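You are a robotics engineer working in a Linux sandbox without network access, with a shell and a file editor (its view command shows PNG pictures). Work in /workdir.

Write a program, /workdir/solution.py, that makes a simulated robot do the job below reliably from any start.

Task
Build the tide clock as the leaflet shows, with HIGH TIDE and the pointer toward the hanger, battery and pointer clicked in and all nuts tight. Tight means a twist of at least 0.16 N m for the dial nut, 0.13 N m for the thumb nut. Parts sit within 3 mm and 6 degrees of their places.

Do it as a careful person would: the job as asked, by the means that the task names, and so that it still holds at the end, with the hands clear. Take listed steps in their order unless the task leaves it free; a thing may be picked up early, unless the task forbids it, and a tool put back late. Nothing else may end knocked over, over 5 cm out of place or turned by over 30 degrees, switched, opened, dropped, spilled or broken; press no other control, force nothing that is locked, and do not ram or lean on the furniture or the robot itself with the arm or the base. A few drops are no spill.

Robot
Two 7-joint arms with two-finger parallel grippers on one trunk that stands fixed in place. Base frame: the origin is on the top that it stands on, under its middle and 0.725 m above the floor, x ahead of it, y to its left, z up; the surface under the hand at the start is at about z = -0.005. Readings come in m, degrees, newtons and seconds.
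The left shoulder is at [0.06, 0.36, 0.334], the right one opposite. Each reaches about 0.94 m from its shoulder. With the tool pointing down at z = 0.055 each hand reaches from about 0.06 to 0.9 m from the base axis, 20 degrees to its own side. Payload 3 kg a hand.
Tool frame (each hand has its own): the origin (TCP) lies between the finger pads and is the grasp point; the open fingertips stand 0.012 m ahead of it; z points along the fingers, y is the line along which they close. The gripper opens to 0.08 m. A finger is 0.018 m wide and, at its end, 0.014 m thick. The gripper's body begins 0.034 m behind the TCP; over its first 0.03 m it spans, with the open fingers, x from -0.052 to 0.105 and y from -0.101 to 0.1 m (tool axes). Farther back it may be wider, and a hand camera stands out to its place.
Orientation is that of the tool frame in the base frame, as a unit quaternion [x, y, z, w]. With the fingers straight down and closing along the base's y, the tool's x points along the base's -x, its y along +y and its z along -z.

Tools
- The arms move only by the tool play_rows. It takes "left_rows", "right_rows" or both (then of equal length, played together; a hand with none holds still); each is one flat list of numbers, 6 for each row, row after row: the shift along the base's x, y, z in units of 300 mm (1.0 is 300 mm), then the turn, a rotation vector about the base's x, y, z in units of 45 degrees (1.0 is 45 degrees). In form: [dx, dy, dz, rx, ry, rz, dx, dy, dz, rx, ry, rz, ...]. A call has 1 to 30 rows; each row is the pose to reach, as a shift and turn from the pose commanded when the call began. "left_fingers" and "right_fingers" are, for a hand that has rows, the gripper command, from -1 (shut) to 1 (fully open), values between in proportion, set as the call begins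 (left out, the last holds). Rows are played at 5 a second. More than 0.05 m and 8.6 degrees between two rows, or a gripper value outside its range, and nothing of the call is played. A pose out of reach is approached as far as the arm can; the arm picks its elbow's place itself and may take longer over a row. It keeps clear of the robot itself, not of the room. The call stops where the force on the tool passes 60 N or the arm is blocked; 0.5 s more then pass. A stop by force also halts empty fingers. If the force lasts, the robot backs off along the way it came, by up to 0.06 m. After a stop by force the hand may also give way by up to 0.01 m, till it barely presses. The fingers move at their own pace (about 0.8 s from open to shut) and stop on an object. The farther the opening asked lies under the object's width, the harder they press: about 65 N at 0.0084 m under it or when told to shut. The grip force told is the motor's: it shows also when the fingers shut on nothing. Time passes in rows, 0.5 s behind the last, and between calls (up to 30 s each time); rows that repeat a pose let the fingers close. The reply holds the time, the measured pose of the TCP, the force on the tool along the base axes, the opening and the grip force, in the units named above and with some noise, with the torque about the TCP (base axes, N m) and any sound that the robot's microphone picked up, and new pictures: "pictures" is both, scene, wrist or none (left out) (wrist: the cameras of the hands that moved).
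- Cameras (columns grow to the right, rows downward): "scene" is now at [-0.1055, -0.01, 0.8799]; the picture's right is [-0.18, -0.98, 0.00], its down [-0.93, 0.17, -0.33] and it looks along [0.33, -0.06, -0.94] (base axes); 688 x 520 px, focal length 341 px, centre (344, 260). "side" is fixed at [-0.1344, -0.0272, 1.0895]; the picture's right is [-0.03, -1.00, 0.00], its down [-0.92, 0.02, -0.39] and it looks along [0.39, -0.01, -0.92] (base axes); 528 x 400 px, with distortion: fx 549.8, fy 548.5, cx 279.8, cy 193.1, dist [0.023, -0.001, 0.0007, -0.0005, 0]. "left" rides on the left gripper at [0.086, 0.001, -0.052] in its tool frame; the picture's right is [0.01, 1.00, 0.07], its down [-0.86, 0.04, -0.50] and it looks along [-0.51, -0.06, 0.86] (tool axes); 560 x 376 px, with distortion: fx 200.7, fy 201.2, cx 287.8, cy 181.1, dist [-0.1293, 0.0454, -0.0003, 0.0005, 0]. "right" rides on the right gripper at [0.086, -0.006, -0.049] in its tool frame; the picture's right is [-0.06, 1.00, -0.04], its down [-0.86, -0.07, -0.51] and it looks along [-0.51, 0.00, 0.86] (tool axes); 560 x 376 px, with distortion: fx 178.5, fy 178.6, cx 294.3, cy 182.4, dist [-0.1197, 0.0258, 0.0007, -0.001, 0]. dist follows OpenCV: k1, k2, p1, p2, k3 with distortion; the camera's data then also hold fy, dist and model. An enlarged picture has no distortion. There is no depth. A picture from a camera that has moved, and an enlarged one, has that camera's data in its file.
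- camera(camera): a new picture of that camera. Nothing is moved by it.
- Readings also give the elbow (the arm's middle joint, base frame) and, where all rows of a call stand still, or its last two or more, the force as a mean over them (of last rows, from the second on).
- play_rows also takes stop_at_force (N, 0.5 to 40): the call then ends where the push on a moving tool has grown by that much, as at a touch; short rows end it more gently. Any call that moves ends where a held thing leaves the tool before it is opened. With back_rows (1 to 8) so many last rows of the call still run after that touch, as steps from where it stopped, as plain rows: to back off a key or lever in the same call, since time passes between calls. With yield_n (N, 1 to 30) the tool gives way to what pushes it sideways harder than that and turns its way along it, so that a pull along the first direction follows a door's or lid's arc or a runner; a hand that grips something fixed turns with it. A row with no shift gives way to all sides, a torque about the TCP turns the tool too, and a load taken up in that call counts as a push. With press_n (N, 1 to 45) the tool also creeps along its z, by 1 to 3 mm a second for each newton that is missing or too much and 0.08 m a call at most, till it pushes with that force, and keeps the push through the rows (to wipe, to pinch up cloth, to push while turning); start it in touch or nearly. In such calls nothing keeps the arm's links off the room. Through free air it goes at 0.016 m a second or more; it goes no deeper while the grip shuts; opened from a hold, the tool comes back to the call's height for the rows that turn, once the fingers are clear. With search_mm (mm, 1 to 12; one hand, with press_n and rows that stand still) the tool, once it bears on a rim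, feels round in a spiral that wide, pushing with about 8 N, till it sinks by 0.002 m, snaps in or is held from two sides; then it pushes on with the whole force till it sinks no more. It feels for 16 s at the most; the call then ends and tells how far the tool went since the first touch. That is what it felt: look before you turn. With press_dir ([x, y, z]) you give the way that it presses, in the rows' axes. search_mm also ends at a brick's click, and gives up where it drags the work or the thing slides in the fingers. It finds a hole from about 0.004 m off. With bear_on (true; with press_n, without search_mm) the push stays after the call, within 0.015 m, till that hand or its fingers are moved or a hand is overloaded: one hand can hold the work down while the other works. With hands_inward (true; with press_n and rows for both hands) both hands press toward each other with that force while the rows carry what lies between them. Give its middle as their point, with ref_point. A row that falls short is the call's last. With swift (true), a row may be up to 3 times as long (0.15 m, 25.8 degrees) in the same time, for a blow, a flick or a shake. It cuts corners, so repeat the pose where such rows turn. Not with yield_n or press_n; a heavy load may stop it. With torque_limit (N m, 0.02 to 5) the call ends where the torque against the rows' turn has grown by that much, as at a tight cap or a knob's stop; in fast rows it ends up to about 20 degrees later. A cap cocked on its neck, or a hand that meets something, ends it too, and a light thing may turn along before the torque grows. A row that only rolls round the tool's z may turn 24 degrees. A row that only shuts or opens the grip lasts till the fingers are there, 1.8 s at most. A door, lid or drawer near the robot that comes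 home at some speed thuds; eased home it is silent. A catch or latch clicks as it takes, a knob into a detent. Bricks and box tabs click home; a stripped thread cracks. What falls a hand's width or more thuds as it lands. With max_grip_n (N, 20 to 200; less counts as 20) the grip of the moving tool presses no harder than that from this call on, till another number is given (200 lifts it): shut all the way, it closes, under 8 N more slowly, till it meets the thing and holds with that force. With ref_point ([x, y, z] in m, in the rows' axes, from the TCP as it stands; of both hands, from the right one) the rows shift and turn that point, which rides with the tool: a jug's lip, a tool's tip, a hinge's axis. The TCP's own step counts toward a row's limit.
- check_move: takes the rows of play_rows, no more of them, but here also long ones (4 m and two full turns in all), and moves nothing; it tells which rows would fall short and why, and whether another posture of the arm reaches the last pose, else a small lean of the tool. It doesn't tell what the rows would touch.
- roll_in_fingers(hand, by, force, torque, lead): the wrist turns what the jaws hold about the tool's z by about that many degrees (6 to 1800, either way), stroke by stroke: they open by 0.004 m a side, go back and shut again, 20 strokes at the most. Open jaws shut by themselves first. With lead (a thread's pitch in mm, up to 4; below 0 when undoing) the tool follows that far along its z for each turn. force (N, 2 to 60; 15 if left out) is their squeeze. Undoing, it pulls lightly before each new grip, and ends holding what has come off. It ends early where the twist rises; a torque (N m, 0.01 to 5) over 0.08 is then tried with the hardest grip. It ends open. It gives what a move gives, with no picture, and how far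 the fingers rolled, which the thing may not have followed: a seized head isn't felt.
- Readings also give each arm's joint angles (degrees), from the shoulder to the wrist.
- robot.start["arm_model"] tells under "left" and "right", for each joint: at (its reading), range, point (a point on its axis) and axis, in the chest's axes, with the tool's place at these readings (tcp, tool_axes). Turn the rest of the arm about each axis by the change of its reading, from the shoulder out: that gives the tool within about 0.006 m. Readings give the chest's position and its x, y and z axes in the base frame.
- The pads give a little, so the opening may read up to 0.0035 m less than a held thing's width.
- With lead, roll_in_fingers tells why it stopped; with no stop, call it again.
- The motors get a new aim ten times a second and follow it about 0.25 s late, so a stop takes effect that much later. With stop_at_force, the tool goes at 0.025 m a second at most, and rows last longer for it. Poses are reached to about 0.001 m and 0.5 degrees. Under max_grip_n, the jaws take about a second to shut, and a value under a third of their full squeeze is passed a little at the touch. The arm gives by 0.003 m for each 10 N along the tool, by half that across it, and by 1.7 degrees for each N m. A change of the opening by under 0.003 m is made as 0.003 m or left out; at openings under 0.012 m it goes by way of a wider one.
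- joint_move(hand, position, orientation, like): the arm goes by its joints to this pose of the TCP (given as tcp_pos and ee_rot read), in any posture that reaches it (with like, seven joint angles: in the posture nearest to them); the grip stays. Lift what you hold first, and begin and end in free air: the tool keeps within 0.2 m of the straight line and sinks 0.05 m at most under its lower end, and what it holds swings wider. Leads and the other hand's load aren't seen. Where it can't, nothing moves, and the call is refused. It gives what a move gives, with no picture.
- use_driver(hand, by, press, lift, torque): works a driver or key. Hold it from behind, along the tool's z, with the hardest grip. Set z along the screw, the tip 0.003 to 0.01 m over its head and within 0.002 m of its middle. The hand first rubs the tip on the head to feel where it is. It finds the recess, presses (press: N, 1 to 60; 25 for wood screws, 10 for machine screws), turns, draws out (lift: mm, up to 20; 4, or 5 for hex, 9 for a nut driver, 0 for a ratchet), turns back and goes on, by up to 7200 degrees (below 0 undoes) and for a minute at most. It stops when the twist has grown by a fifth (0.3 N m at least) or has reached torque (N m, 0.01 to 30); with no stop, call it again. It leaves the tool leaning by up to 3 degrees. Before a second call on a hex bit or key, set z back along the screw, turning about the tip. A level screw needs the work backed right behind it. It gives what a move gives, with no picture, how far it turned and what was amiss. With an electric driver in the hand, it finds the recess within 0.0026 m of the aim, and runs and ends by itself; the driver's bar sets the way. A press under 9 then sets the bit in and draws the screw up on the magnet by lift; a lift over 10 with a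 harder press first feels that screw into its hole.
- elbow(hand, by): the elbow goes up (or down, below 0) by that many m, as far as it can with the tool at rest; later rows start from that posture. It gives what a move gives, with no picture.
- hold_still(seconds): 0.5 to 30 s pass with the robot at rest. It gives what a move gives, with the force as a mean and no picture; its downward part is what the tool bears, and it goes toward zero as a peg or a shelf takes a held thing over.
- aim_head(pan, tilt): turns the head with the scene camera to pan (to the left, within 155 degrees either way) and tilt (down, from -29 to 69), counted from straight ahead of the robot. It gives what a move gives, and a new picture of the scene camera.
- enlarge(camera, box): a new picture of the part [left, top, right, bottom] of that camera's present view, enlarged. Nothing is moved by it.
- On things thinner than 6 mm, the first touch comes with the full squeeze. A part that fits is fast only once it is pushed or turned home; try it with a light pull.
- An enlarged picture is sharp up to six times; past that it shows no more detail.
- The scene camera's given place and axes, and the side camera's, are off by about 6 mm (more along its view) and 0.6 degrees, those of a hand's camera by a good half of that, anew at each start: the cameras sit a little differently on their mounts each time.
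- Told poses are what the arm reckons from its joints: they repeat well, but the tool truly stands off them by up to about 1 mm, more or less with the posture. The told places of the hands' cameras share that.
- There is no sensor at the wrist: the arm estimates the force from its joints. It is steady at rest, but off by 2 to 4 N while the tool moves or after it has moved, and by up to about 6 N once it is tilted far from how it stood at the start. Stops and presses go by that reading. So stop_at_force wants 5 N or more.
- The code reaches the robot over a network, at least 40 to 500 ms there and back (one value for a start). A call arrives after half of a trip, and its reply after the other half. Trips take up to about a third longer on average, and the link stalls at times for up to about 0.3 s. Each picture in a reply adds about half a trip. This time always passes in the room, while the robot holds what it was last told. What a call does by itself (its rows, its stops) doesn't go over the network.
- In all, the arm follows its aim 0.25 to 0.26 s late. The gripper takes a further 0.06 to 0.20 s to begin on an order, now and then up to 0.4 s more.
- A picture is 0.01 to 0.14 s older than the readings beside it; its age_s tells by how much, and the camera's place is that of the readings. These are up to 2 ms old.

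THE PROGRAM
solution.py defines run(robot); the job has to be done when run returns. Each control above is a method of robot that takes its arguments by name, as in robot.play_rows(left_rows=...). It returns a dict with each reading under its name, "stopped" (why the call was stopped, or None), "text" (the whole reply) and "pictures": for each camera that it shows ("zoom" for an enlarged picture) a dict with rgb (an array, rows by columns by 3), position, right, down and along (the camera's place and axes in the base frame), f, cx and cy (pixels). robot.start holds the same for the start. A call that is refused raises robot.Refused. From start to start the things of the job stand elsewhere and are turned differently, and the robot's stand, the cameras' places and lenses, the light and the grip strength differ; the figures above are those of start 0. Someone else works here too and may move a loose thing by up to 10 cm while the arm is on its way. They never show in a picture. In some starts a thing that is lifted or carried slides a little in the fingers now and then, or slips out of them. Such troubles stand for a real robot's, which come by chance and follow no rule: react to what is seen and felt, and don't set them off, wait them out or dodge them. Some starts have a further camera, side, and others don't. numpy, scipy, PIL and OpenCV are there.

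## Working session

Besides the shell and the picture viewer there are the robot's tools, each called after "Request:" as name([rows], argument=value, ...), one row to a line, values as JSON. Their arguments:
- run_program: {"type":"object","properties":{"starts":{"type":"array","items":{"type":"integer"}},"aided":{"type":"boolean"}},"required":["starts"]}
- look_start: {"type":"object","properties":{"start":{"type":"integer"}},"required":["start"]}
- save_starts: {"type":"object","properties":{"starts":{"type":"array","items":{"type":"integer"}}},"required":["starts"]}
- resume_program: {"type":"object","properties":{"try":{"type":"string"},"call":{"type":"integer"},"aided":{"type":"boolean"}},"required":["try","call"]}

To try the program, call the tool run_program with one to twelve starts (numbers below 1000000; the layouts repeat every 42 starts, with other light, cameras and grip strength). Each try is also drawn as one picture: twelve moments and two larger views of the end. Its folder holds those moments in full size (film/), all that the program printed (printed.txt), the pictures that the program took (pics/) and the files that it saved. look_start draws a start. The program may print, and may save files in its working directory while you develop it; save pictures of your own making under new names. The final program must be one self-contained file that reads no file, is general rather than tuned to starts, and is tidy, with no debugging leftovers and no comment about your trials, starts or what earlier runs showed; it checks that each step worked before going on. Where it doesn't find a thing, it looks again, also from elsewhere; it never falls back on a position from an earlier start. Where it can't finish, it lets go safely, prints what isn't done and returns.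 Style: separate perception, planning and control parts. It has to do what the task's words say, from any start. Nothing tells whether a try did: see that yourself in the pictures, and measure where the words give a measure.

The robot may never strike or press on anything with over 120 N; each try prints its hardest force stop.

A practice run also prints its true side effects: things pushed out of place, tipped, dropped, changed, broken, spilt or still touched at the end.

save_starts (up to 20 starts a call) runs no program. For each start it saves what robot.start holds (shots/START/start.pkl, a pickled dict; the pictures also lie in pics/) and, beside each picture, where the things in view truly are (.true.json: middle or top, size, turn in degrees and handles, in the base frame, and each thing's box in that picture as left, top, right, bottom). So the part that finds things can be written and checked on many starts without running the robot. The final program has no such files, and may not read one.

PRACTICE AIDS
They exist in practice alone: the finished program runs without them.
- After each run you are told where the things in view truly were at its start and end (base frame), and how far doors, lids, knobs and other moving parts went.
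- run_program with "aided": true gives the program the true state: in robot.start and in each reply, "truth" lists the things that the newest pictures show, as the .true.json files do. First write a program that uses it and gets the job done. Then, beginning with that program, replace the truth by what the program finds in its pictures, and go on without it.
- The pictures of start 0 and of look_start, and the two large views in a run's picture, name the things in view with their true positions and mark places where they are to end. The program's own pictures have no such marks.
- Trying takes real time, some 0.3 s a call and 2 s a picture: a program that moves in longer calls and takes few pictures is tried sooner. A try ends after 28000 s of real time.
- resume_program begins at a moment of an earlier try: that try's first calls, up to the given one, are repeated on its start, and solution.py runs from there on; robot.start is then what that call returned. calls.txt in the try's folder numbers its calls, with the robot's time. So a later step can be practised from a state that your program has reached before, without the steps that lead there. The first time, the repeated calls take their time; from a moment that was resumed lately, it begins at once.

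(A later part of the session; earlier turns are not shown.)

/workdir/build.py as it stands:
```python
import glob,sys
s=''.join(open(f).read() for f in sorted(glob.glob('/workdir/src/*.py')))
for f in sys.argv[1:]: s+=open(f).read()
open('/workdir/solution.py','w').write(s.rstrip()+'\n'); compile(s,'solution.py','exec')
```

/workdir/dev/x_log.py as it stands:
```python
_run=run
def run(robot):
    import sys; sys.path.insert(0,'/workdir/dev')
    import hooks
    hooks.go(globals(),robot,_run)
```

Request:
run_program(starts=[141,142,143,144,145,146,147,148,149,150,151,152])

```text
start 141: the program ran to its end; ended at 863 s after 811 calls; force stops 0; side effects: none; picture: runs/057_start141/film.png
truly, at the start (base frame, m): wooden clock case middle [0.351, -0.015, 0.032], turned -63.0 degrees; clock movement middle [0.221, 0.08, 0.022], turned 125.0 degrees; tide dial middle [0.335, 0.21, 0.003], turned 97.0 degrees; porthole ring middle [0.449, -0.265, 0.007], turned -27.0 degrees; clock battery middle [0.2, -0.06, 0.004], turned -79.0 degrees; dial nut middle [0.229, -0.41, 0.002], turned 103.0 degrees; clock pointer middle [0.226, 0.208, 0.004], turned 34.0 degrees; thumb nut middle [0.142, -0.13, 0.004], turned 115.0 degrees; thumb nut middle [0.297, -0.232, 0.004], turned 89.0 degrees; leaflet middle [0.603, 0.037, 0.127], turned -78.0 degrees
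truly, at the end (base frame, m): wooden clock case middle [0.353, 0.004, 0.032], turned -167.0 degrees; clock movement middle [0.347, 0.029, 0.029], turned -167.0 degrees; tide dial middle [0.348, 0.026, 0.038], turned -167.0 degrees; porthole ring middle [0.347, 0.025, 0.043], turned -167.0 degrees; clock battery middle [0.343, 0.047, 0.024], turned -167.0 degrees; dial nut middle [0.348, 0.025, 0.04], turned 38.0 degrees; clock pointer middle [0.352, 0.008, 0.052], turned -166.0 degrees; thumb nut middle [0.277, 0.009, 0.06], turned -137.0 degrees; thumb nut middle [0.419, 0.042, 0.06], turned -104.0 degrees
The tide clock is built.

start 142: the program ran to its end; ended at 1325 s after 972 calls; force stops 0; side effects: none; picture: runs/057_start142/film.png
truly, at the start (base frame, m): wooden clock case middle [0.383, 0.004, 0.028], turned 103.0 degrees; clock movement middle [0.093, 0.123, 0.018], turned 86.0 degrees; tide dial middle [0.366, 0.225, -0.001], turned 116.0 degrees; porthole ring middle [0.4, -0.257, 0.003], turned -4.0 degrees; clock battery middle [0.155, 0.145, 0.0], turned -73.0 degrees; dial nut middle [0.224, -0.124, -0.002], turned 108.0 degrees; clock pointer middle [0.285, -0.438, 0.0], turned 151.0 degrees; thumb nut middle [0.305, -0.174, 0.0], turned 64.0 degrees; thumb nut middle [0.439, -0.112, 0.0], turned -155.0 degrees; leaflet middle [0.632, 0.031, 0.133], turned -76.0 degrees
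truly, at the end (base frame, m): wooden clock case middle [0.359, 0.032, 0.028], turned 59.0 degrees; clock movement middle [0.382, 0.018, 0.025], turned 59.0 degrees; tide dial middle [0.379, 0.02, 0.034], turned 59.0 degrees; porthole ring middle [0.378, 0.021, 0.039], turned -121.0 degrees; clock battery middle [0.397, 0.009, 0.019], turned 60.0 degrees; dial nut middle [0.379, 0.021, 0.035], turned 36.0 degrees; clock pointer middle [0.363, 0.03, 0.048], turned 59.0 degrees; thumb nut middle [0.415, 0.083, 0.055], turned -33.0 degrees; thumb nut middle [0.341, -0.041, 0.055], turned -167.0 degrees
Setback: the dial nut is no longer under the hand
The tide clock is built.

start 143: the program ran to its end; ended at 1240 s after 947 calls; force stops 0; side effects: none; picture: runs/057_start143/film.png
truly, at the start (base frame, m): wooden clock case middle [0.323, 0.0, 0.027], turned 102.0 degrees; clock movement middle [0.107, 0.033, 0.019], turned -115.0 degrees; tide dial middle [0.31, 0.22, 0.002], turned -18.0 degrees; porthole ring middle [0.501, -0.343, 0.005], turned 27.0 degrees; clock battery middle [0.196, 0.182, 0.009], turned -76.0 degrees; dial nut middle [0.329, -0.217, 0.001], turned 81.0 degrees; clock pointer middle [0.377, -0.138, 0.003], turned -94.0 degrees; thumb nut middle [0.275, -0.184, 0.003], turned -37.0 degrees; thumb nut middle [0.275, -0.137, 0.003], turned -36.0 degrees; leaflet middle [0.624, 0.012, 0.132], turned -74.0 degrees
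truly, at the end (base frame, m): wooden clock case middle [0.308, 0.017, 0.027], turned -8.0 degrees; clock movement middle [0.305, -0.007, 0.025], turned -8.0 degrees; tide dial middle [0.306, -0.003, 0.033], turned -8.0 degrees; porthole ring middle [0.306, -0.004, 0.037], turned -8.0 degrees; clock battery middle [0.302, -0.023, 0.02], turned -9.0 degrees; dial nut middle [0.305, -0.003, 0.034], turned -174.0 degrees; clock pointer middle [0.308, 0.013, 0.046], turned -8.0 degrees; thumb nut middle [0.37, -0.012, 0.052], turned 108.0 degrees; thumb nut middle [0.241, 0.007, 0.052], turned 152.0 degrees
The tide clock is built.

start 144: the program ran to its end; ended at 972 s after 816 calls; force stops 1, the hardest at 60 N; side effects: none; picture: runs/057_start144/film.png
truly, at the start (base frame, m): wooden clock case middle [0.359, 0.01, 0.032], turned -77.0 degrees; clock movement middle [0.173, 0.147, 0.023], turned -57.0 degrees; tide dial middle [0.345, 0.228, 0.004], turned -166.0 degrees; porthole ring middle [0.405, -0.32, 0.008], turned 128.0 degrees; clock battery middle [0.191, -0.225, 0.005], turned -71.0 degrees; dial nut middle [0.22, -0.142, 0.002], turned 178.0 degrees; clock pointer middle [0.126, 0.221, 0.004], turned 156.0 degrees; thumb nut middle [0.331, -0.156, 0.004], turned -131.0 degrees; thumb nut middle [0.278, -0.175, 0.004], turned -112.0 degrees; leaflet middle [0.567, 0.086, 0.121], turned -78.0 degrees
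truly, at the end (base frame, m): wooden clock case middle [0.356, 0.004, 0.032], turned -97.0 degrees; clock movement middle [0.33, 0.007, 0.029], turned -98.0 degrees; tide dial middle [0.334, 0.008, 0.039], turned -97.0 degrees; porthole ring middle [0.334, 0.007, 0.043], turned 82.0 degrees; clock battery middle [0.312, 0.01, 0.024], turned -99.0 degrees; dial nut middle [0.334, 0.007, 0.04], turned 78.0 degrees; clock pointer middle [0.352, 0.005, 0.053], turned -97.0 degrees; thumb nut middle [0.325, -0.066, 0.06], turned 133.0 degrees; thumb nut middle [0.344, 0.079, 0.06], turned 140.0 degrees
The tide clock is built.

start 145: the program ran to its end; ended at 1163 s after 832 calls; force stops 0; side effects: none; picture: runs/057_start145/film.png
truly, at the start (base frame, m): wooden clock case middle [0.32, -0.1, 0.026], turned 119.0 degrees; clock movement middle [0.122, 0.007, 0.017], turned 23.0 degrees; tide dial middle [0.516, -0.238, 0.0], turned 163.0 degrees; porthole ring middle [0.2, 0.11, 0.003], turned 39.0 degrees; clock battery middle [0.075, 0.093, 0.007], turned -53.0 degrees; dial nut middle [0.464, -0.061, -0.002], turned 166.0 degrees; clock pointer middle [0.383, -0.387, 0.0], turned -10.0 degrees; thumb nut middle [0.259, -0.37, 0.0], turned 78.0 degrees; thumb nut middle [0.136, -0.133, 0.0], turned -7.0 degrees; leaflet middle [0.487, 0.149, 0.137], turned -54.0 degrees
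truly, at the end (base frame, m): wooden clock case middle [0.319, -0.089, 0.026], turned 119.0 degrees; clock movement middle [0.34, -0.077, 0.023], turned 119.0 degrees; tide dial middle [0.336, -0.079, 0.031], turned 121.0 degrees; porthole ring middle [0.337, -0.079, 0.036], turned -61.0 degrees; clock battery middle [0.354, -0.069, 0.018], turned 119.0 degrees; dial nut middle [0.337, -0.079, 0.033], turned -30.0 degrees; clock pointer middle [0.322, -0.087, 0.044], turned 119.0 degrees; thumb nut middle [0.305, -0.022, 0.051], turned -108.0 degrees; thumb nut middle [0.368, -0.137, 0.051], turned 179.0 degrees
Setback: the ring is no longer under the hand
The tide clock is built.

start 146: the program ran to its end; ended at 932 s after 836 calls; force stops 0; side effects: none; picture: runs/057_start146/film.png
truly, at the start (base frame, m): wooden clock case middle [0.405, 0.0, 0.027], turned -146.0 degrees; clock movement middle [0.358, 0.199, 0.019], turned 44.0 degrees; tide dial middle [0.402, 0.307, 0.002], turned -106.0 degrees; porthole ring middle [0.36, -0.331, 0.005], turned 101.0 degrees; clock battery middle [0.267, 0.242, 0.009], turned -86.0 degrees; dial nut middle [0.369, -0.177, 0.0], turned -97.0 degrees; clock pointer middle [0.211, -0.095, 0.002], turned 37.0 degrees; thumb nut middle [0.272, -0.202, 0.002], turned 109.0 degrees; thumb nut middle [0.289, -0.134, 0.002], turned -89.0 degrees; leaflet middle [0.658, -0.042, 0.136], turned -87.0 degrees
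truly, at the end (base frame, m): wooden clock case middle [0.423, -0.018, 0.027], turned 84.0 degrees; clock movement middle [0.446, -0.021, 0.024], turned 83.0 degrees; tide dial middle [0.442, -0.02, 0.032], turned 84.0 degrees; porthole ring middle [0.442, -0.02, 0.037], turned 83.0 degrees; clock battery middle [0.462, -0.023, 0.02], turned 83.0 degrees; dial nut middle [0.442, -0.021, 0.034], turned -164.0 degrees; clock pointer middle [0.427, -0.019, 0.045], turned 83.0 degrees; thumb nut middle [0.449, 0.043, 0.051], turned 23.0 degrees; thumb nut middle [0.435, -0.084, 0.051], turned -60.0 degrees
The tide clock is built.

start 147: the program ran to its end; ended at 1235 s after 1035 calls; force stops 0; side effects: none; picture: runs/057_start147/film.png
truly, at the start (base frame, m): wooden clock case middle [0.411, 0.148, 0.028], turned -161.0 degrees; clock movement middle [0.212, 0.428, 0.018], turned 69.0 degrees; tide dial middle [0.158, 0.141, -0.001], turned 161.0 degrees; porthole ring middle [0.415, -0.055, 0.003], turned 171.0 degrees; clock battery middle [0.357, 0.339, 0.0], turned -75.0 degrees; dial nut middle [0.214, 0.02, -0.003], turned 124.0 degrees; clock pointer middle [0.219, -0.124, 0.0], turned -125.0 degrees; thumb nut middle [0.079, -0.002, 0.0], turned -143.0 degrees; thumb nut middle [0.261, -0.042, 0.0], turned 31.0 degrees; leaflet middle [0.631, 0.112, 0.128], turned -93.0 degrees
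truly, at the end (base frame, m): wooden clock case middle [0.4, 0.143, 0.028], turned 117.0 degrees; clock movement middle [0.424, 0.154, 0.025], turned 117.0 degrees; tide dial middle [0.419, 0.152, 0.034], turned 118.0 degrees; porthole ring middle [0.421, 0.153, 0.039], turned -63.0 degrees; clock battery middle [0.44, 0.163, 0.019], turned 117.0 degrees; dial nut middle [0.42, 0.152, 0.035], turned 110.0 degrees; clock pointer middle [0.404, 0.144, 0.048], turned 117.0 degrees; thumb nut middle [0.453, 0.088, 0.056], turned 15.0 degrees; thumb nut middle [0.387, 0.218, 0.056], turned 50.0 degrees
Setback: the left hand did not get through: stopped in row 3 (left hand): the held thing left the tool; the commanded pose is now the measured one
Setback: the left hand did not get through: stopped in row 5 (left hand): the held thing left the tool; the commanded pose is now the measured one
The tide clock is built.

start 148: the program ran to its end; ended at 1219 s after 922 calls; force stops 0; side effects: none; picture: runs/057_start148/film.png
truly, at the start (base frame, m): wooden clock case middle [0.295, -0.121, 0.033], turned 101.0 degrees; clock movement middle [0.116, 0.008, 0.023], turned -140.0 degrees; tide dial middle [0.413, 0.107, 0.005], turned 107.0 degrees; porthole ring middle [0.365, -0.401, 0.009], turned -73.0 degrees; clock battery middle [0.244, 0.044, 0.006], turned -120.0 degrees; dial nut middle [0.221, -0.207, 0.004], turned -113.0 degrees; clock pointer middle [0.446, -0.217, 0.006], turned 92.0 degrees; thumb nut middle [0.31, -0.293, 0.006], turned 48.0 degrees; leaflet middle [0.625, -0.184, 0.123], turned -95.0 degrees
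truly, at the end (base frame, m): wooden clock case middle [0.285, -0.101, 0.033], turned 37.0 degrees; clock movement middle [0.3, -0.121, 0.03], turned 37.0 degrees; tide dial middle [0.298, -0.118, 0.039], turned 38.0 degrees; porthole ring middle [0.298, -0.118, 0.043], turned -143.0 degrees; clock battery middle [0.31, -0.135, 0.025], turned 37.0 degrees; dial nut middle [0.298, -0.118, 0.04], turned 150.0 degrees; clock pointer middle [0.287, -0.104, 0.053], turned 37.0 degrees; thumb nut middle [0.242, -0.161, 0.06], turned 79.0 degrees; thumb nut middle [0.354, -0.076, 0.06], turned -17.0 degrees
Setback: the pointer is no longer under the hand
Setback: the right hand did not get through: stopped in row 12 (right hand): the held thing left the tool; the commanded pose is now the measured one
Setback: the thumb nut is no longer under the hand
Setback: the right hand did not get through: stopped in row 16 (right hand): the held thing left the tool; the commanded pose is now the measured one
The tide clock is built.

start 149: the program ran to its end; ended at 1117 s after 1032 calls; force stops 0; side effects: none; picture: runs/057_start149/film.png
truly, at the start (base frame, m): wooden clock case middle [0.413, -0.166, 0.028], turned -97.0 degrees; clock movement middle [0.234, 0.164, 0.019], turned -12.0 degrees; tide dial middle [0.153, -0.112, 0.001], turned 126.0 degrees; porthole ring middle [0.399, -0.43, 0.004], turned 23.0 degrees; clock battery middle [0.2, 0.053, 0.002], turned -118.0 degrees; dial nut middle [0.245, -0.57, -0.001], turned 151.0 degrees; clock pointer middle [0.186, -0.262, 0.001], turned -123.0 degrees; thumb nut middle [0.214, -0.487, 0.001], turned -72.0 degrees; thumb nut middle [0.263, -0.286, 0.001], turned -135.0 degrees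; leaflet middle [0.645, -0.209, 0.134], turned -90.0 degrees
truly, at the end (base frame, m): wooden clock case middle [0.434, -0.186, 0.028], turned 118.0 degrees; clock movement middle [0.456, -0.174, 0.025], turned 118.0 degrees; tide dial middle [0.453, -0.175, 0.034], turned 119.0 degrees; porthole ring middle [0.452, -0.176, 0.038], turned -62.0 degrees; clock battery middle [0.471, -0.166, 0.02], turned 118.0 degrees; dial nut middle [0.453, -0.176, 0.035], turned -42.0 degrees; clock pointer middle [0.438, -0.184, 0.047], turned 118.0 degrees; thumb nut middle [0.485, -0.237, 0.054], turned 173.0 degrees; thumb nut middle [0.419, -0.115, 0.054], turned 15.0 degrees
Setback: the fingers met something above the pointer
The tide clock is built.

start 150: the program ran to its end; ended at 919 s after 939 calls; force stops 0; side effects: none; picture: runs/057_start150/film.png
truly, at the start (base frame, m): wooden clock case middle [0.251, -0.04, 0.024], turned 168.0 degrees; clock movement middle [0.461, -0.013, 0.015], turned -135.0 degrees; tide dial middle [0.473, 0.228, -0.003], turned -143.0 degrees; porthole ring middle [0.357, -0.405, 0.001], turned -6.0 degrees; clock battery middle [0.307, 0.257, -0.002], turned -94.0 degrees; dial nut middle [0.388, -0.133, -0.005], turned 139.0 degrees; clock pointer middle [0.3, -0.248, -0.002], turned 102.0 degrees; thumb nut middle [0.374, -0.249, -0.002], turned 21.0 degrees; thumb nut middle [0.152, -0.147, -0.002], turned 88.0 degrees; leaflet middle [0.627, -0.117, 0.121], turned -102.0 degrees
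truly, at the end (base frame, m): wooden clock case middle [0.282, -0.01, 0.024], turned 67.0 degrees; clock movement middle [0.305, -0.02, 0.021], turned 67.0 degrees; tide dial middle [0.301, -0.018, 0.03], turned 67.0 degrees; porthole ring middle [0.301, -0.018, 0.034], turned -114.0 degrees; clock battery middle [0.32, -0.027, 0.017], turned 67.0 degrees; dial nut middle [0.301, -0.019, 0.031], turned -59.0 degrees; clock pointer middle [0.286, -0.012, 0.043], turned 67.0 degrees; thumb nut middle [0.328, 0.045, 0.05], turned 63.0 degrees; thumb nut middle [0.275, -0.081, 0.05], turned -36.0 degrees
The tide clock is built.

start 151: the program ran to its end; ended at 1027 s after 830 calls; force stops 0; side effects: none; picture: runs/057_start151/film.png
truly, at the start (base frame, m): wooden clock case middle [0.264, 0.03, 0.029], turned 91.0 degrees; clock movement middle [0.372, 0.184, 0.019], turned 93.0 degrees; tide dial middle [0.501, 0.292, 0.0], turned 22.0 degrees; porthole ring middle [0.442, -0.221, 0.004], turned -74.0 degrees; clock battery middle [0.252, -0.162, 0.001], turned 140.0 degrees; dial nut middle [0.189, -0.094, -0.002], turned -55.0 degrees; clock pointer middle [0.248, 0.232, 0.001], turned 169.0 degrees; thumb nut middle [0.27, -0.343, 0.001], turned 115.0 degrees; thumb nut middle [0.361, -0.399, 0.001], turned 156.0 degrees; leaflet middle [0.657, -0.003, 0.124], turned -90.0 degrees
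truly, at the end (base frame, m): wooden clock case middle [0.259, 0.059, 0.029], turned 34.0 degrees; clock movement middle [0.274, 0.037, 0.026], turned 33.0 degrees; tide dial middle [0.272, 0.041, 0.035], turned 34.0 degrees; porthole ring middle [0.272, 0.04, 0.04], turned 33.0 degrees; clock battery middle [0.284, 0.022, 0.02], turned 33.0 degrees; dial nut middle [0.271, 0.04, 0.036], turned -119.0 degrees; clock pointer middle [0.261, 0.055, 0.049], turned 34.0 degrees; thumb nut middle [0.332, 0.081, 0.057], turned 76.0 degrees; thumb nut middle [0.211, 0.0, 0.057], turned -165.0 degrees
The tide clock is built.

start 152: the program ran to its end; ended at 900 s after 847 calls; force stops 0; side effects: none; picture: runs/057_start152/film.png
truly, at the start (base frame, m): wooden clock case middle [0.322, -0.098, 0.03], turned -33.0 degrees; clock movement middle [0.088, -0.108, 0.021], turned -114.0 degrees; tide dial middle [0.506, -0.238, 0.003], turned -90.0 degrees; porthole ring middle [0.18, 0.078, 0.007], turned 23.0 degrees; clock battery middle [0.126, 0.008, 0.004], turned -21.0 degrees; dial nut middle [0.676, -0.315, 0.002], turned -120.0 degrees; clock pointer middle [0.521, -0.42, 0.004], turned 149.0 degrees; thumb nut middle [0.21, -0.194, 0.004], turned 152.0 degrees; thumb nut middle [0.474, -0.452, 0.004], turned 110.0 degrees; leaflet middle [0.467, 0.145, 0.131], turned -45.0 degrees
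truly, at the end (base frame, m): wooden clock case middle [0.318, -0.097, 0.03], turned -142.0 degrees; clock movement middle [0.303, -0.077, 0.027], turned -143.0 degrees; tide dial middle [0.306, -0.08, 0.036], turned -142.0 degrees; porthole ring middle [0.305, -0.081, 0.04], turned 37.0 degrees; clock battery middle [0.293, -0.064, 0.022], turned -143.0 degrees; dial nut middle [0.306, -0.08, 0.037], turned 70.0 degrees; clock pointer middle [0.316, -0.094, 0.049], turned -142.0 degrees; thumb nut middle [0.252, -0.122, 0.056], turned -76.0 degrees; thumb nut middle [0.36, -0.039, 0.056], turned 62.0 degrees
The tide clock is built.
```

```bash
cd /workdir; ls runs/057_start144 runs/057_start144/film; head -c 1500 runs/057_start144/calls.txt; echo; grep -n -i "stop" runs/057_start144/calls.txt | grep -v stop_at_force | head -5; cat runs/057_start144/printed.txt
```

```text
runs/057_start144:
calls.txt
film
film.png
pics
printed.txt
solution.py

runs/057_start144/film:
00_0s.png
01_41s.png
02_80s.png
03_116s.png
04_163s.png
05_228s.png
06_320s.png
07_445s.png
08_611s.png
09_715s.png
10_836s.png
11_972s.png
1 1.3 s play_rows
2 2.4 s play_rows
3 2.7 s check_move
4 3.9 s joint_move
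5 5.4 s joint_move
6 5.7 s check_move
7 6.8 s joint_move
8 8.2 s joint_move
9 9.5 s aim_head
10 9.8 s enlarge
11 10.3 s enlarge
12 11.4 s enlarge
13 11.8 s enlarge
14 12.2 s enlarge
15 12.6 s enlarge
16 22.2 s check_move
17 25.8 s play_rows
18 26.0 s enlarge
19 27.6 s check_move
20 31.2 s play_rows
21 31.4 s enlarge
22 34.0 s check_move
23 37.3 s play_rows
24 37.5 s enlarge
25 38.5 s check_move
26 41.0 s play_rows
27 41.2 s enlarge
28 43.8 s check_move
29 48.1 s play_rows
30 50.1 s play_rows
31 52.0 s play_rows
32 55.2 s play_rows
33 56.1 s play_rows
34 57.2 s play_rows
35 57.5 s enlarge
36 58.0 s check_move
37 58.2 s check_move
38 58.5 s check_move
39 61.0 s play_rows
40 61.2 s enlarge
41 62.0 s check_move
42 62.2 s check_move
43 62.5 s check_move
44 65.2 s play_rows
45 67.1 s play_rows
46 67.3 s enlarge
47 68.4 s play_rows
48 71.2 s play_rows
49 72.3 s play_rows
50 73.8 s play_rows
51 74.0 s check_move
52 76.2 s play_rows
53 76.3 s enlarge
54 76.7 s enlarge
55 80.3 s play_rows
56 80.6 s enlarge
57 81.6 s play_rows
58 84.7 s play_rows
59 85.6 s play_rows
60 86.5 s play_rows
61 87.6 s play_rows
62 89.0 s play_rows
63 89.3 s check_move
64 90.8 s play_rows
65 91.0 s enlarge
66 92.1 s enlarge
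67 92.5 s enlarge
68 92.9 s check_move
69 94.8 s joint_move
70 96.3 s joint_move
71 97.8 s joint_move
72 99.2 s joint_move
73 99.5 s check_move
74 102.2 s play_rows
75 103.7 s play_rows
76 103.9 s enlarge
77 106.2 s c
The tide clock is built.
```

View /workdir/runs/057_start144/film.png

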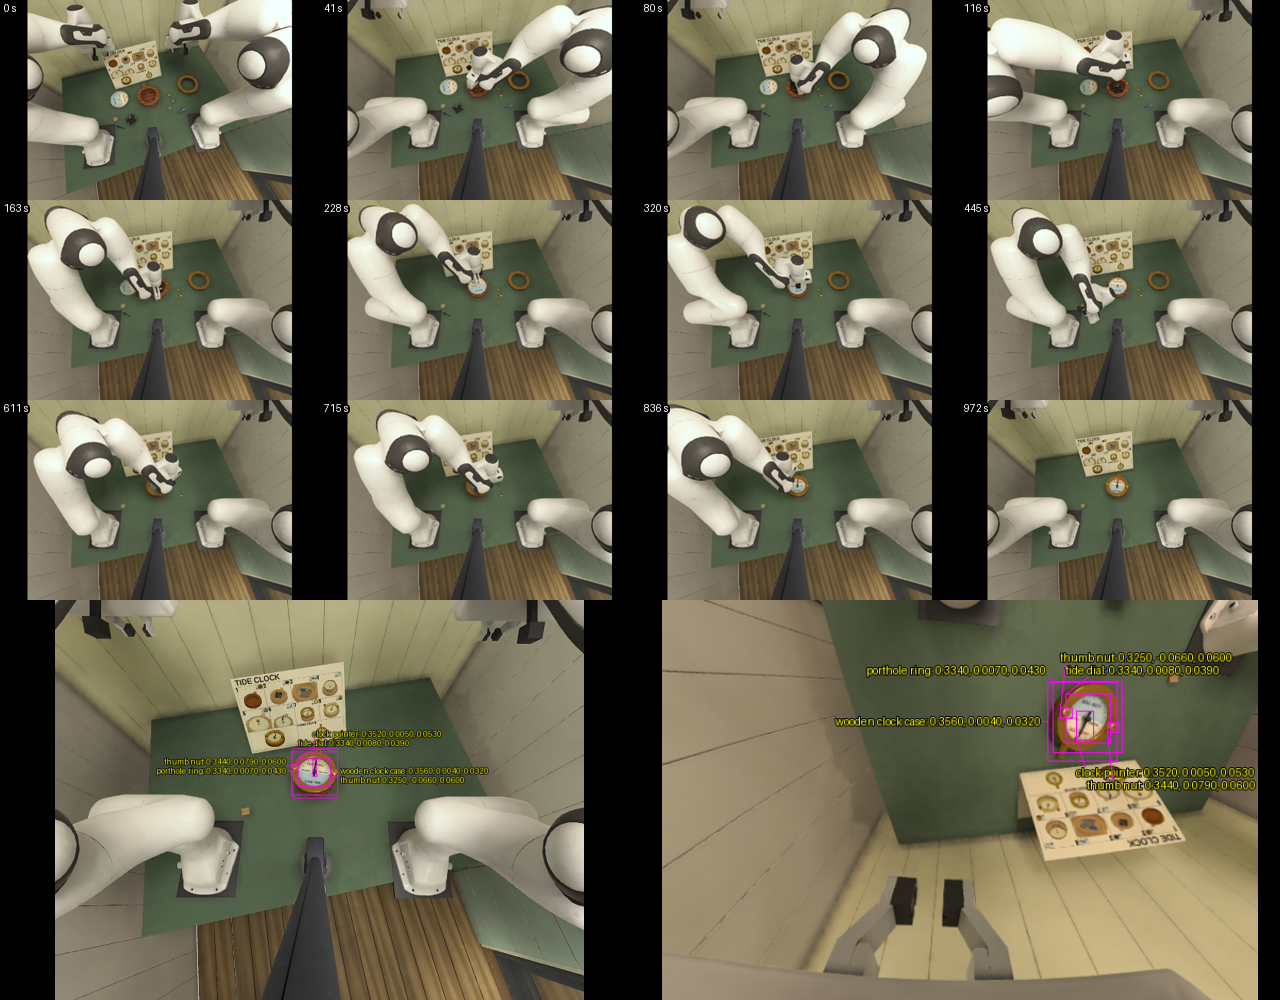

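```bash
cd /workdir; cmp solution.py dev/final_a.py && cp -r src dev/src_final_a; python build.py dev/x_log.py
```

```text
(no output)
```

Request:
run_program(starts=[144,153,154,156,157,158,159,160,161,162,163,164], aided=true)

```text
start 144: the program ran to its end; ended at 1017 s after 824 calls; force stops 0; side effects: none; picture: runs/058_start144/film.png
truly, at the start (base frame, m): wooden clock case middle [0.359, 0.01, 0.032], turned -77.0 degrees; clock movement middle [0.173, 0.147, 0.023], turned -57.0 degrees; tide dial middle [0.345, 0.228, 0.004], turned -166.0 degrees; porthole ring middle [0.405, -0.32, 0.008], turned 128.0 degrees; clock battery middle [0.191, -0.225, 0.005], turned -71.0 degrees; dial nut middle [0.22, -0.142, 0.002], turned 178.0 degrees; clock pointer middle [0.126, 0.221, 0.004], turned 156.0 degrees; thumb nut middle [0.331, -0.156, 0.004], turned -131.0 degrees; thumb nut middle [0.278, -0.175, 0.004], turned -112.0 degrees; leaflet middle [0.567, 0.086, 0.121], turned -78.0 degrees
truly, at the end (base frame, m): wooden clock case middle [0.354, -0.005, 0.032], turned -128.0 degrees; clock movement middle [0.333, 0.011, 0.029], turned -128.0 degrees; tide dial middle [0.337, 0.009, 0.039], turned -127.0 degrees; porthole ring middle [0.336, 0.009, 0.043], turned 52.0 degrees; clock battery middle [0.319, 0.022, 0.024], turned -127.0 degrees; dial nut middle [0.337, 0.009, 0.04], turned 45.0 degrees; clock pointer middle [0.351, -0.002, 0.053], turned -128.0 degrees; thumb nut middle [0.292, -0.049, 0.06], turned 103.0 degrees; thumb nut middle [0.382, 0.067, 0.06], turned 173.0 degrees
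[153] Setback: the left hand did not get through: stopped in row 10 (left hand): the held thing left the tool; the commanded pose is now the measured one
[824] The tide clock is built.

start 153: the program ran to its end; ended at 956 s after 894 calls; force stops 0; side effects: none; picture: runs/058_start153/film.png
truly, at the start (base frame, m): wooden clock case middle [0.403, 0.103, 0.025], turned -124.0 degrees; clock movement middle [0.297, 0.388, 0.016], turned -105.0 degrees; tide dial middle [0.482, 0.281, -0.001], turned 145.0 degrees; porthole ring middle [0.155, 0.145, 0.003], turned -149.0 degrees; clock battery middle [0.313, -0.179, 0.0], turned -101.0 degrees; dial nut middle [0.363, 0.356, -0.002], turned -92.0 degrees; clock pointer middle [0.357, 0.439, 0.006], turned 163.0 degrees; thumb nut middle [0.306, -0.111, 0.0], turned 153.0 degrees; thumb nut middle [0.386, -0.014, 0.0], turned -102.0 degrees; leaflet middle [0.662, 0.115, 0.128], turned -102.0 degrees
truly, at the end (base frame, m): wooden clock case middle [0.398, 0.084, 0.025], turned 135.0 degrees; clock movement middle [0.414, 0.1, 0.022], turned 135.0 degrees; tide dial middle [0.412, 0.098, 0.03], turned 135.0 degrees; porthole ring middle [0.411, 0.099, 0.034], turned -45.0 degrees; clock battery middle [0.426, 0.112, 0.017], turned 135.0 degrees; dial nut middle [0.412, 0.098, 0.032], turned 88.0 degrees; clock pointer middle [0.401, 0.086, 0.043], turned 136.0 degrees; thumb nut middle [0.365, 0.143, 0.049], turned 1.0 degrees; thumb nut middle [0.457, 0.052, 0.049], turned 168.0 degrees
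[631] Setback: the right hand did not get through: out of reach
[894] The tide clock is built.

start 154: the program ran to its end; ended at 1115 s after 1066 calls; force stops 0; side effects: none; picture: runs/058_start154/film.png
truly, at the start (base frame, m): wooden clock case middle [0.35, 0.034, 0.024], turned 66.0 degrees; clock movement middle [0.095, -0.007, 0.015], turned -163.0 degrees; tide dial middle [0.405, -0.282, -0.002], turned -41.0 degrees; porthole ring middle [0.327, 0.309, 0.001], turned 74.0 degrees; clock battery middle [0.155, -0.244, -0.001], turned -131.0 degrees; dial nut middle [0.236, -0.214, -0.004], turned 85.0 degrees; clock pointer middle [0.23, 0.245, 0.004], turned 0.0 degrees; thumb nut middle [0.177, -0.306, -0.002], turned -42.0 degrees; thumb nut middle [0.237, -0.099, -0.002], turned -55.0 degrees; leaflet middle [0.622, 0.012, 0.122], turned -84.0 degrees
truly, at the end (base frame, m): wooden clock case middle [0.339, 0.029, 0.024], turned -40.0 degrees; clock movement middle [0.324, 0.011, 0.021], turned -41.0 degrees; tide dial middle [0.326, 0.015, 0.03], turned -40.0 degrees; porthole ring middle [0.326, 0.014, 0.034], turned -41.0 degrees; clock battery middle [0.313, -0.001, 0.016], turned -41.0 degrees; dial nut middle [0.326, 0.014, 0.031], turned 90.0 degrees; clock pointer middle [0.337, 0.027, 0.043], turned -40.0 degrees; thumb nut middle [0.377, -0.029, 0.05], turned -143.0 degrees; thumb nut middle [0.275, 0.057, 0.05], turned 6.0 degrees
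[1066] The tide clock is built.

start 156: the program ran to its end; ended at 1084 s after 756 calls; force stops 0; side effects: none; picture: runs/058_start156/film.png
truly, at the start (base frame, m): wooden clock case middle [0.337, -0.063, 0.035], turned -77.0 degrees; clock movement middle [0.197, 0.045, 0.025], turned -25.0 degrees; tide dial middle [0.404, 0.167, 0.006], turned 153.0 degrees; porthole ring middle [0.358, -0.294, 0.009], turned 77.0 degrees; clock battery middle [0.161, 0.141, 0.007], turned -65.0 degrees; dial nut middle [0.242, -0.379, 0.004], turned -152.0 degrees; clock pointer middle [0.272, -0.457, 0.006], turned 153.0 degrees; thumb nut middle [0.258, -0.241, 0.006], turned -111.0 degrees; thumb nut middle [0.467, -0.156, 0.006], turned -30.0 degrees; leaflet middle [0.63, -0.054, 0.125], turned -87.0 degrees
truly, at the end (base frame, m): wooden clock case middle [0.358, -0.081, 0.035], turned 168.0 degrees; clock movement middle [0.363, -0.056, 0.032], turned 168.0 degrees; tide dial middle [0.363, -0.06, 0.041], turned 169.0 degrees; porthole ring middle [0.362, -0.059, 0.046], turned -13.0 degrees; clock battery middle [0.367, -0.038, 0.026], turned 167.0 degrees; dial nut middle [0.362, -0.06, 0.042], turned 6.0 degrees; clock pointer middle [0.359, -0.078, 0.055], turned 168.0 degrees; thumb nut middle [0.29, -0.044, 0.063], turned 49.0 degrees; thumb nut middle [0.434, -0.075, 0.063], turned -168.0 degrees
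[756] The tide clock is built.

start 157: the program ran to its end; ended at 1039 s after 835 calls; force stops 0; side effects: none; picture: runs/058_start157/film.png
truly, at the start (base frame, m): wooden clock case middle [0.36, -0.083, 0.026], turned 97.0 degrees; clock movement middle [0.096, -0.023, 0.016], turned -112.0 degrees; tide dial middle [0.405, 0.157, -0.002], turned -7.0 degrees; porthole ring middle [0.31, -0.366, 0.001], turned 179.0 degrees; clock battery middle [0.383, -0.234, -0.001], turned 137.0 degrees; dial nut middle [0.163, -0.485, -0.004], turned 42.0 degrees; clock pointer middle [0.243, 0.085, -0.002], turned 10.0 degrees; thumb nut middle [0.156, -0.116, -0.002], turned 174.0 degrees; thumb nut middle [0.213, -0.285, -0.002], turned -93.0 degrees; leaflet middle [0.586, -0.158, 0.122], turned -100.0 degrees
truly, at the end (base frame, m): wooden clock case middle [0.354, -0.076, 0.026], turned -14.0 degrees; clock movement middle [0.348, -0.101, 0.023], turned -14.0 degrees; tide dial middle [0.349, -0.097, 0.032], turned -14.0 degrees; porthole ring middle [0.349, -0.097, 0.036], turned 166.0 degrees; clock battery middle [0.344, -0.118, 0.017], turned -14.0 degrees; dial nut middle [0.349, -0.097, 0.033], turned -65.0 degrees; clock pointer middle [0.353, -0.08, 0.046], turned -14.0 degrees; thumb nut middle [0.28, -0.08, 0.053], turned -43.0 degrees; thumb nut middle [0.418, -0.114, 0.053], turned 25.0 degrees
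[835] The tide clock is built.

start 158: the program ran to its end; ended at 1195 s after 907 calls; force stops 0; side effects: none; picture: runs/058_start158/film.png
truly, at the start (base frame, m): wooden clock case middle [0.389, -0.195, 0.028], turned 9.0 degrees; clock movement middle [0.359, 0.039, 0.018], turned -153.0 degrees; tide dial middle [0.427, 0.179, 0.0], turned 61.0 degrees; porthole ring middle [0.467, -0.443, 0.004], turned -89.0 degrees; clock battery middle [0.216, -0.118, 0.001], turned 9.0 degrees; clock pointer middle [0.28, 0.041, 0.001], turned -178.0 degrees; thumb nut middle [0.261, -0.409, 0.001], turned -168.0 degrees; thumb nut middle [0.256, -0.277, 0.001], turned 153.0 degrees; leaflet middle [0.633, -0.061, 0.126], turned -92.0 degrees
truly, at the end (base frame, m): wooden clock case middle [0.39, -0.21, 0.028], turned -92.0 degrees; clock movement middle [0.365, -0.209, 0.025], turned -93.0 degrees; tide dial middle [0.37, -0.208, 0.034], turned -91.0 degrees; porthole ring middle [0.369, -0.21, 0.038], turned -93.0 degrees; clock battery middle [0.348, -0.208, 0.02], turned -93.0 degrees; dial nut middle [0.369, -0.209, 0.035], turned -102.0 degrees; clock pointer middle [0.387, -0.209, 0.047], turned -92.0 degrees; thumb nut middle [0.366, -0.279, 0.054], turned -171.0 degrees; thumb nut middle [0.372, -0.139, 0.054], turned 160.0 degrees
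[907] The tide clock is built.

start 159: the program ran to its end; ended at 796 s after 779 calls; force stops 0; side effects: none; picture: runs/058_start159/film.png
truly, at the start (base frame, m): wooden clock case middle [0.365, 0.005, 0.03], turned 84.0 degrees; clock movement middle [0.208, 0.047, 0.022], turned 159.0 degrees; tide dial middle [0.428, 0.208, 0.005], turned 11.0 degrees; porthole ring middle [0.542, -0.332, 0.008], turned -6.0 degrees; clock battery middle [0.375, -0.147, 0.006], turned -112.0 degrees; dial nut middle [0.378, -0.386, 0.004], turned 126.0 degrees; clock pointer middle [0.248, 0.206, 0.012], turned -171.0 degrees; thumb nut middle [0.315, -0.377, 0.006], turned 125.0 degrees; thumb nut middle [0.27, -0.088, 0.006], turned 160.0 degrees; leaflet middle [0.657, -0.004, 0.125], turned -80.0 degrees
truly, at the end (base frame, m): wooden clock case middle [0.331, 0.05, 0.03], turned 0.0 degrees; clock movement middle [0.331, 0.026, 0.028], turned 0.0 degrees; tide dial middle [0.331, 0.03, 0.036], turned 2.0 degrees; porthole ring middle [0.331, 0.03, 0.04], turned 0.0 degrees; clock battery middle [0.332, 0.01, 0.023], turned 0.0 degrees; dial nut middle [0.331, 0.03, 0.037], turned -76.0 degrees; clock pointer middle [0.331, 0.046, 0.048], turned 1.0 degrees; thumb nut middle [0.396, 0.031, 0.055], turned -55.0 degrees; thumb nut middle [0.267, 0.03, 0.055], turned -33.0 degrees
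[779] The tide clock is built.

start 160: the program ran to its end; ended at 1766 s after 1686 calls; force stops 0; side effects: none; picture: runs/058_start160/film.png
truly, at the start (base frame, m): wooden clock case middle [0.317, -0.029, 0.031], turned -92.0 degrees; clock movement middle [0.106, -0.132, 0.021], turned -119.0 degrees; tide dial middle [0.265, 0.211, 0.003], turned -70.0 degrees; porthole ring middle [0.269, -0.521, 0.006], turned 90.0 degrees; clock battery middle [0.175, 0.126, 0.004], turned -112.0 degrees; dial nut middle [0.516, -0.281, 0.001], turned 33.0 degrees; clock pointer middle [0.219, -0.272, 0.003], turned -148.0 degrees; thumb nut middle [0.337, -0.214, 0.003], turned -134.0 degrees; thumb nut middle [0.141, -0.029, 0.003], turned -50.0 degrees; leaflet middle [0.554, 0.106, 0.126], turned -73.0 degrees
truly, at the end (base frame, m): wooden clock case middle [0.33, -0.013, 0.031], turned 144.0 degrees; clock movement middle [0.345, 0.008, 0.028], turned 144.0 degrees; tide dial middle [0.343, 0.005, 0.037], turned 145.0 degrees; porthole ring middle [0.343, 0.004, 0.041], turned 144.0 degrees; clock battery middle [0.355, 0.022, 0.022], turned 144.0 degrees; dial nut middle [0.342, 0.005, 0.038], turned -59.0 degrees; clock pointer middle [0.332, -0.009, 0.05], turned 145.0 degrees; thumb nut middle [0.4, -0.036, 0.058], turned -177.0 degrees; thumb nut middle [0.285, 0.046, 0.058], turned -177.0 degrees
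[306] Setback: the dial is nowhere to be seen
[445] Setback: the dial is nowhere to be seen
[584] Setback: the dial is nowhere to be seen
[723] Setback: the dial is nowhere to be seen
[862] Setback: the dial is nowhere to be seen
[1686] The tide clock is built.

start 161: the program ran to its end; ended at 979 s after 853 calls; force stops 0; side effects: none; picture: runs/058_start161/film.png
truly, at the start (base frame, m): wooden clock case middle [0.329, 0.069, 0.031], turned -75.0 degrees; clock movement middle [0.479, 0.379, 0.022], turned 89.0 degrees; tide dial middle [0.411, -0.136, 0.004], turned -151.0 degrees; porthole ring middle [0.441, 0.247, 0.008], turned -76.0 degrees; clock battery middle [0.243, 0.284, 0.006], turned -93.0 degrees; dial nut middle [0.086, -0.215, 0.003], turned 166.0 degrees; clock pointer middle [0.174, -0.246, 0.005], turned -78.0 degrees; thumb nut middle [0.301, -0.298, 0.005], turned -49.0 degrees; thumb nut middle [0.502, 0.082, 0.005], turned 105.0 degrees; leaflet middle [0.666, 0.034, 0.142], turned -97.0 degrees
truly, at the end (base frame, m): wooden clock case middle [0.312, 0.083, 0.031], turned -168.0 degrees; clock movement middle [0.306, 0.108, 0.029], turned -168.0 degrees; tide dial middle [0.307, 0.105, 0.037], turned -166.0 degrees; porthole ring middle [0.306, 0.104, 0.042], turned -168.0 degrees; clock battery middle [0.303, 0.124, 0.023], turned -168.0 degrees; dial nut middle [0.307, 0.104, 0.039], turned 154.0 degrees; clock pointer middle [0.311, 0.087, 0.051], turned -168.0 degrees; thumb nut middle [0.24, 0.089, 0.058], turned -10.0 degrees; thumb nut middle [0.374, 0.119, 0.058], turned -105.0 degrees
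[475] Setback: the thumb nut is no longer under the hand
[853] The tide clock is built.

start 162: the program ran to its end; ended at 1241 s after 918 calls; force stops 0; side effects: none; picture: runs/058_start162/film.png
truly, at the start (base frame, m): wooden clock case middle [0.372, 0.023, 0.027], turned 163.0 degrees; clock movement middle [0.186, 0.025, 0.017], turned -80.0 degrees; tide dial middle [0.341, 0.284, -0.002], turned -16.0 degrees; porthole ring middle [0.513, -0.329, 0.002], turned -92.0 degrees; clock battery middle [0.155, 0.253, -0.001], turned -63.0 degrees; dial nut middle [0.149, -0.084, -0.003], turned 148.0 degrees; clock pointer middle [0.176, -0.251, -0.001], turned -61.0 degrees; thumb nut middle [0.223, -0.188, -0.001], turned 143.0 degrees; thumb nut middle [0.404, -0.137, -0.001], turned 48.0 degrees; leaflet middle [0.597, 0.094, 0.123], turned -78.0 degrees
truly, at the end (base frame, m): wooden clock case middle [0.363, 0.025, 0.027], turned 39.0 degrees; clock movement middle [0.379, 0.005, 0.024], turned 38.0 degrees; tide dial middle [0.376, 0.008, 0.033], turned 39.0 degrees; porthole ring middle [0.376, 0.008, 0.038], turned -142.0 degrees; clock battery middle [0.39, -0.009, 0.018], turned 38.0 degrees; dial nut middle [0.376, 0.008, 0.035], turned -79.0 degrees; clock pointer middle [0.365, 0.022, 0.047], turned 38.0 degrees; thumb nut middle [0.32, -0.038, 0.055], turned 38.0 degrees; thumb nut middle [0.433, 0.053, 0.055], turned -102.0 degrees
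[186] Setback: the dial nut is no longer under the hand
[918] The tide clock is built.

start 163: the program ran to its end; ended at 1277 s after 1104 calls; force stops 0; side effects: none; picture: runs/058_start163/film.png
truly, at the start (base frame, m): wooden clock case middle [0.392, -0.057, 0.029], turned 179.0 degrees; clock movement middle [0.193, 0.074, 0.02], turned 93.0 degrees; tide dial middle [0.466, 0.241, 0.001], turned 48.0 degrees; porthole ring middle [0.302, -0.235, 0.005], turned -83.0 degrees; clock battery middle [0.225, 0.18, 0.002], turned -77.0 degrees; dial nut middle [0.212, -0.404, 0.0], turned -176.0 degrees; clock pointer middle [0.28, -0.481, 0.002], turned -141.0 degrees; thumb nut middle [0.116, -0.051, 0.002], turned 167.0 degrees; thumb nut middle [0.088, -0.206, 0.002], turned 120.0 degrees; leaflet middle [0.633, -0.082, 0.13], turned -100.0 degrees
truly, at the end (base frame, m): wooden clock case middle [0.387, -0.036, 0.029], turned 138.0 degrees; clock movement middle [0.404, -0.018, 0.026], turned 138.0 degrees; tide dial middle [0.401, -0.021, 0.035], turned 139.0 degrees; porthole ring middle [0.402, -0.02, 0.04], turned -42.0 degrees; clock battery middle [0.416, -0.005, 0.021], turned 138.0 degrees; dial nut middle [0.402, -0.021, 0.036], turned 89.0 degrees; clock pointer middle [0.39, -0.034, 0.049], turned 137.0 degrees; thumb nut middle [0.349, 0.027, 0.056], turned 49.0 degrees; thumb nut middle [0.454, -0.068, 0.056], turned -4.0 degrees
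[540] Setback: the right hand was stopped on its way up: stopped in row 4 (right hand): the held thing left the tool; the commanded pose is now the measured one
[601] Setback: the left hand did not get through: stopped in row 6 (left hand): the held thing left the tool; the commanded pose is now the measured one
[1104] The tide clock is built.

start 164: the program ran to its end; ended at 1264 s after 1016 calls; force stops 0; side effects: none; picture: runs/058_start164/film.png
truly, at the start (base frame, m): wooden clock case middle [0.379, -0.003, 0.03], turned -90.0 degrees; clock movement middle [0.177, 0.182, 0.021], turned -81.0 degrees; tide dial middle [0.343, 0.257, 0.003], turned 135.0 degrees; porthole ring middle [0.566, -0.241, 0.007], turned 97.0 degrees; clock battery middle [0.299, -0.293, 0.004], turned 122.0 degrees; dial nut middle [0.191, -0.055, 0.002], turned 48.0 degrees; clock pointer middle [0.22, 0.262, 0.004], turned 166.0 degrees; thumb nut middle [0.437, -0.378, 0.004], turned -46.0 degrees; thumb nut middle [0.291, -0.169, 0.004], turned 132.0 degrees; leaflet middle [0.631, 0.094, 0.128], turned -88.0 degrees
truly, at the end (base frame, m): wooden clock case middle [0.372, 0.011, 0.03], turned 173.0 degrees; clock movement middle [0.374, 0.036, 0.028], turned 173.0 degrees; tide dial middle [0.374, 0.033, 0.036], turned 174.0 degrees; porthole ring middle [0.374, 0.032, 0.041], turned -6.0 degrees; clock battery middle [0.376, 0.053, 0.023], turned 174.0 degrees; dial nut middle [0.374, 0.032, 0.038], turned 110.0 degrees; clock pointer middle [0.372, 0.016, 0.05], turned 174.0 degrees; thumb nut middle [0.443, 0.024, 0.057], turned 140.0 degrees; thumb nut middle [0.306, 0.04, 0.057], turned -134.0 degrees
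[381] Setback: the right hand was stopped on its way up: stopped in row 4 (right hand): the held thing left the tool; the commanded pose is now the measured one
[420] Setback: the right hand did not get through: stopped in row 5 (right hand): the held thing left the tool; the commanded pose is now the measured one
[1016] The tide clock is built.
```

```bash
cd /workdir; python build.py; cmp solution.py dev/final_a.py && echo same; wc -l src/*.py; ls; ls dev | tr '\n' ' '
```

```text
same
   110 src/a_head.py
   193 src/b_shape.py
   355 src/c_models.py
   215 src/d_fit.py
   242 src/e_spot.py
    92 src/f_perch.py
   263 src/g_room.py
   244 src/h_plan.py
   277 src/k_arm.py
   345 src/m_look.py
   108 src/n_screw.py
   317 src/p_job.py
  2761 total
build.py
dev
lf
lg
mont.py
pics
runs
shots
solution.py
src
start0
tg
tools_list.py
__pycache__ base.py e.py e1.py ed.py final_a.py hooks.py lib.py meas.py safe_045.py scales.npy sh.py slips.py src_final_a st.py t1.py t10.py t11.py t12.py t13.py t14.py t15.py t16.py t17.py t2.py t20.py t21.py t22.py t23.py t24.py t25.py t3.py t30.py t31.py t32.py t33.py t34.py t35.py t36.py t37.py t38.py t39.py t4.py t40.py t41.py t42.py t43.py t44.py t45.py t46.py t47.py t48.py t49.py t5.py t50.py t51.py t52.py t53.py t54.py t6.py t7.py t8.py t9.py td.py tg.py tp.py tq.py tr.py tt.py tw.py tx.py x_drop.py x_elbow.py x_exp1.py x_fetch.py x_flip.py x_log.py x_once.py x_perch.py x_probe.py x_probe2.py x_probe3.py x_probe4.py x_skew.py x_survey.py 
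```

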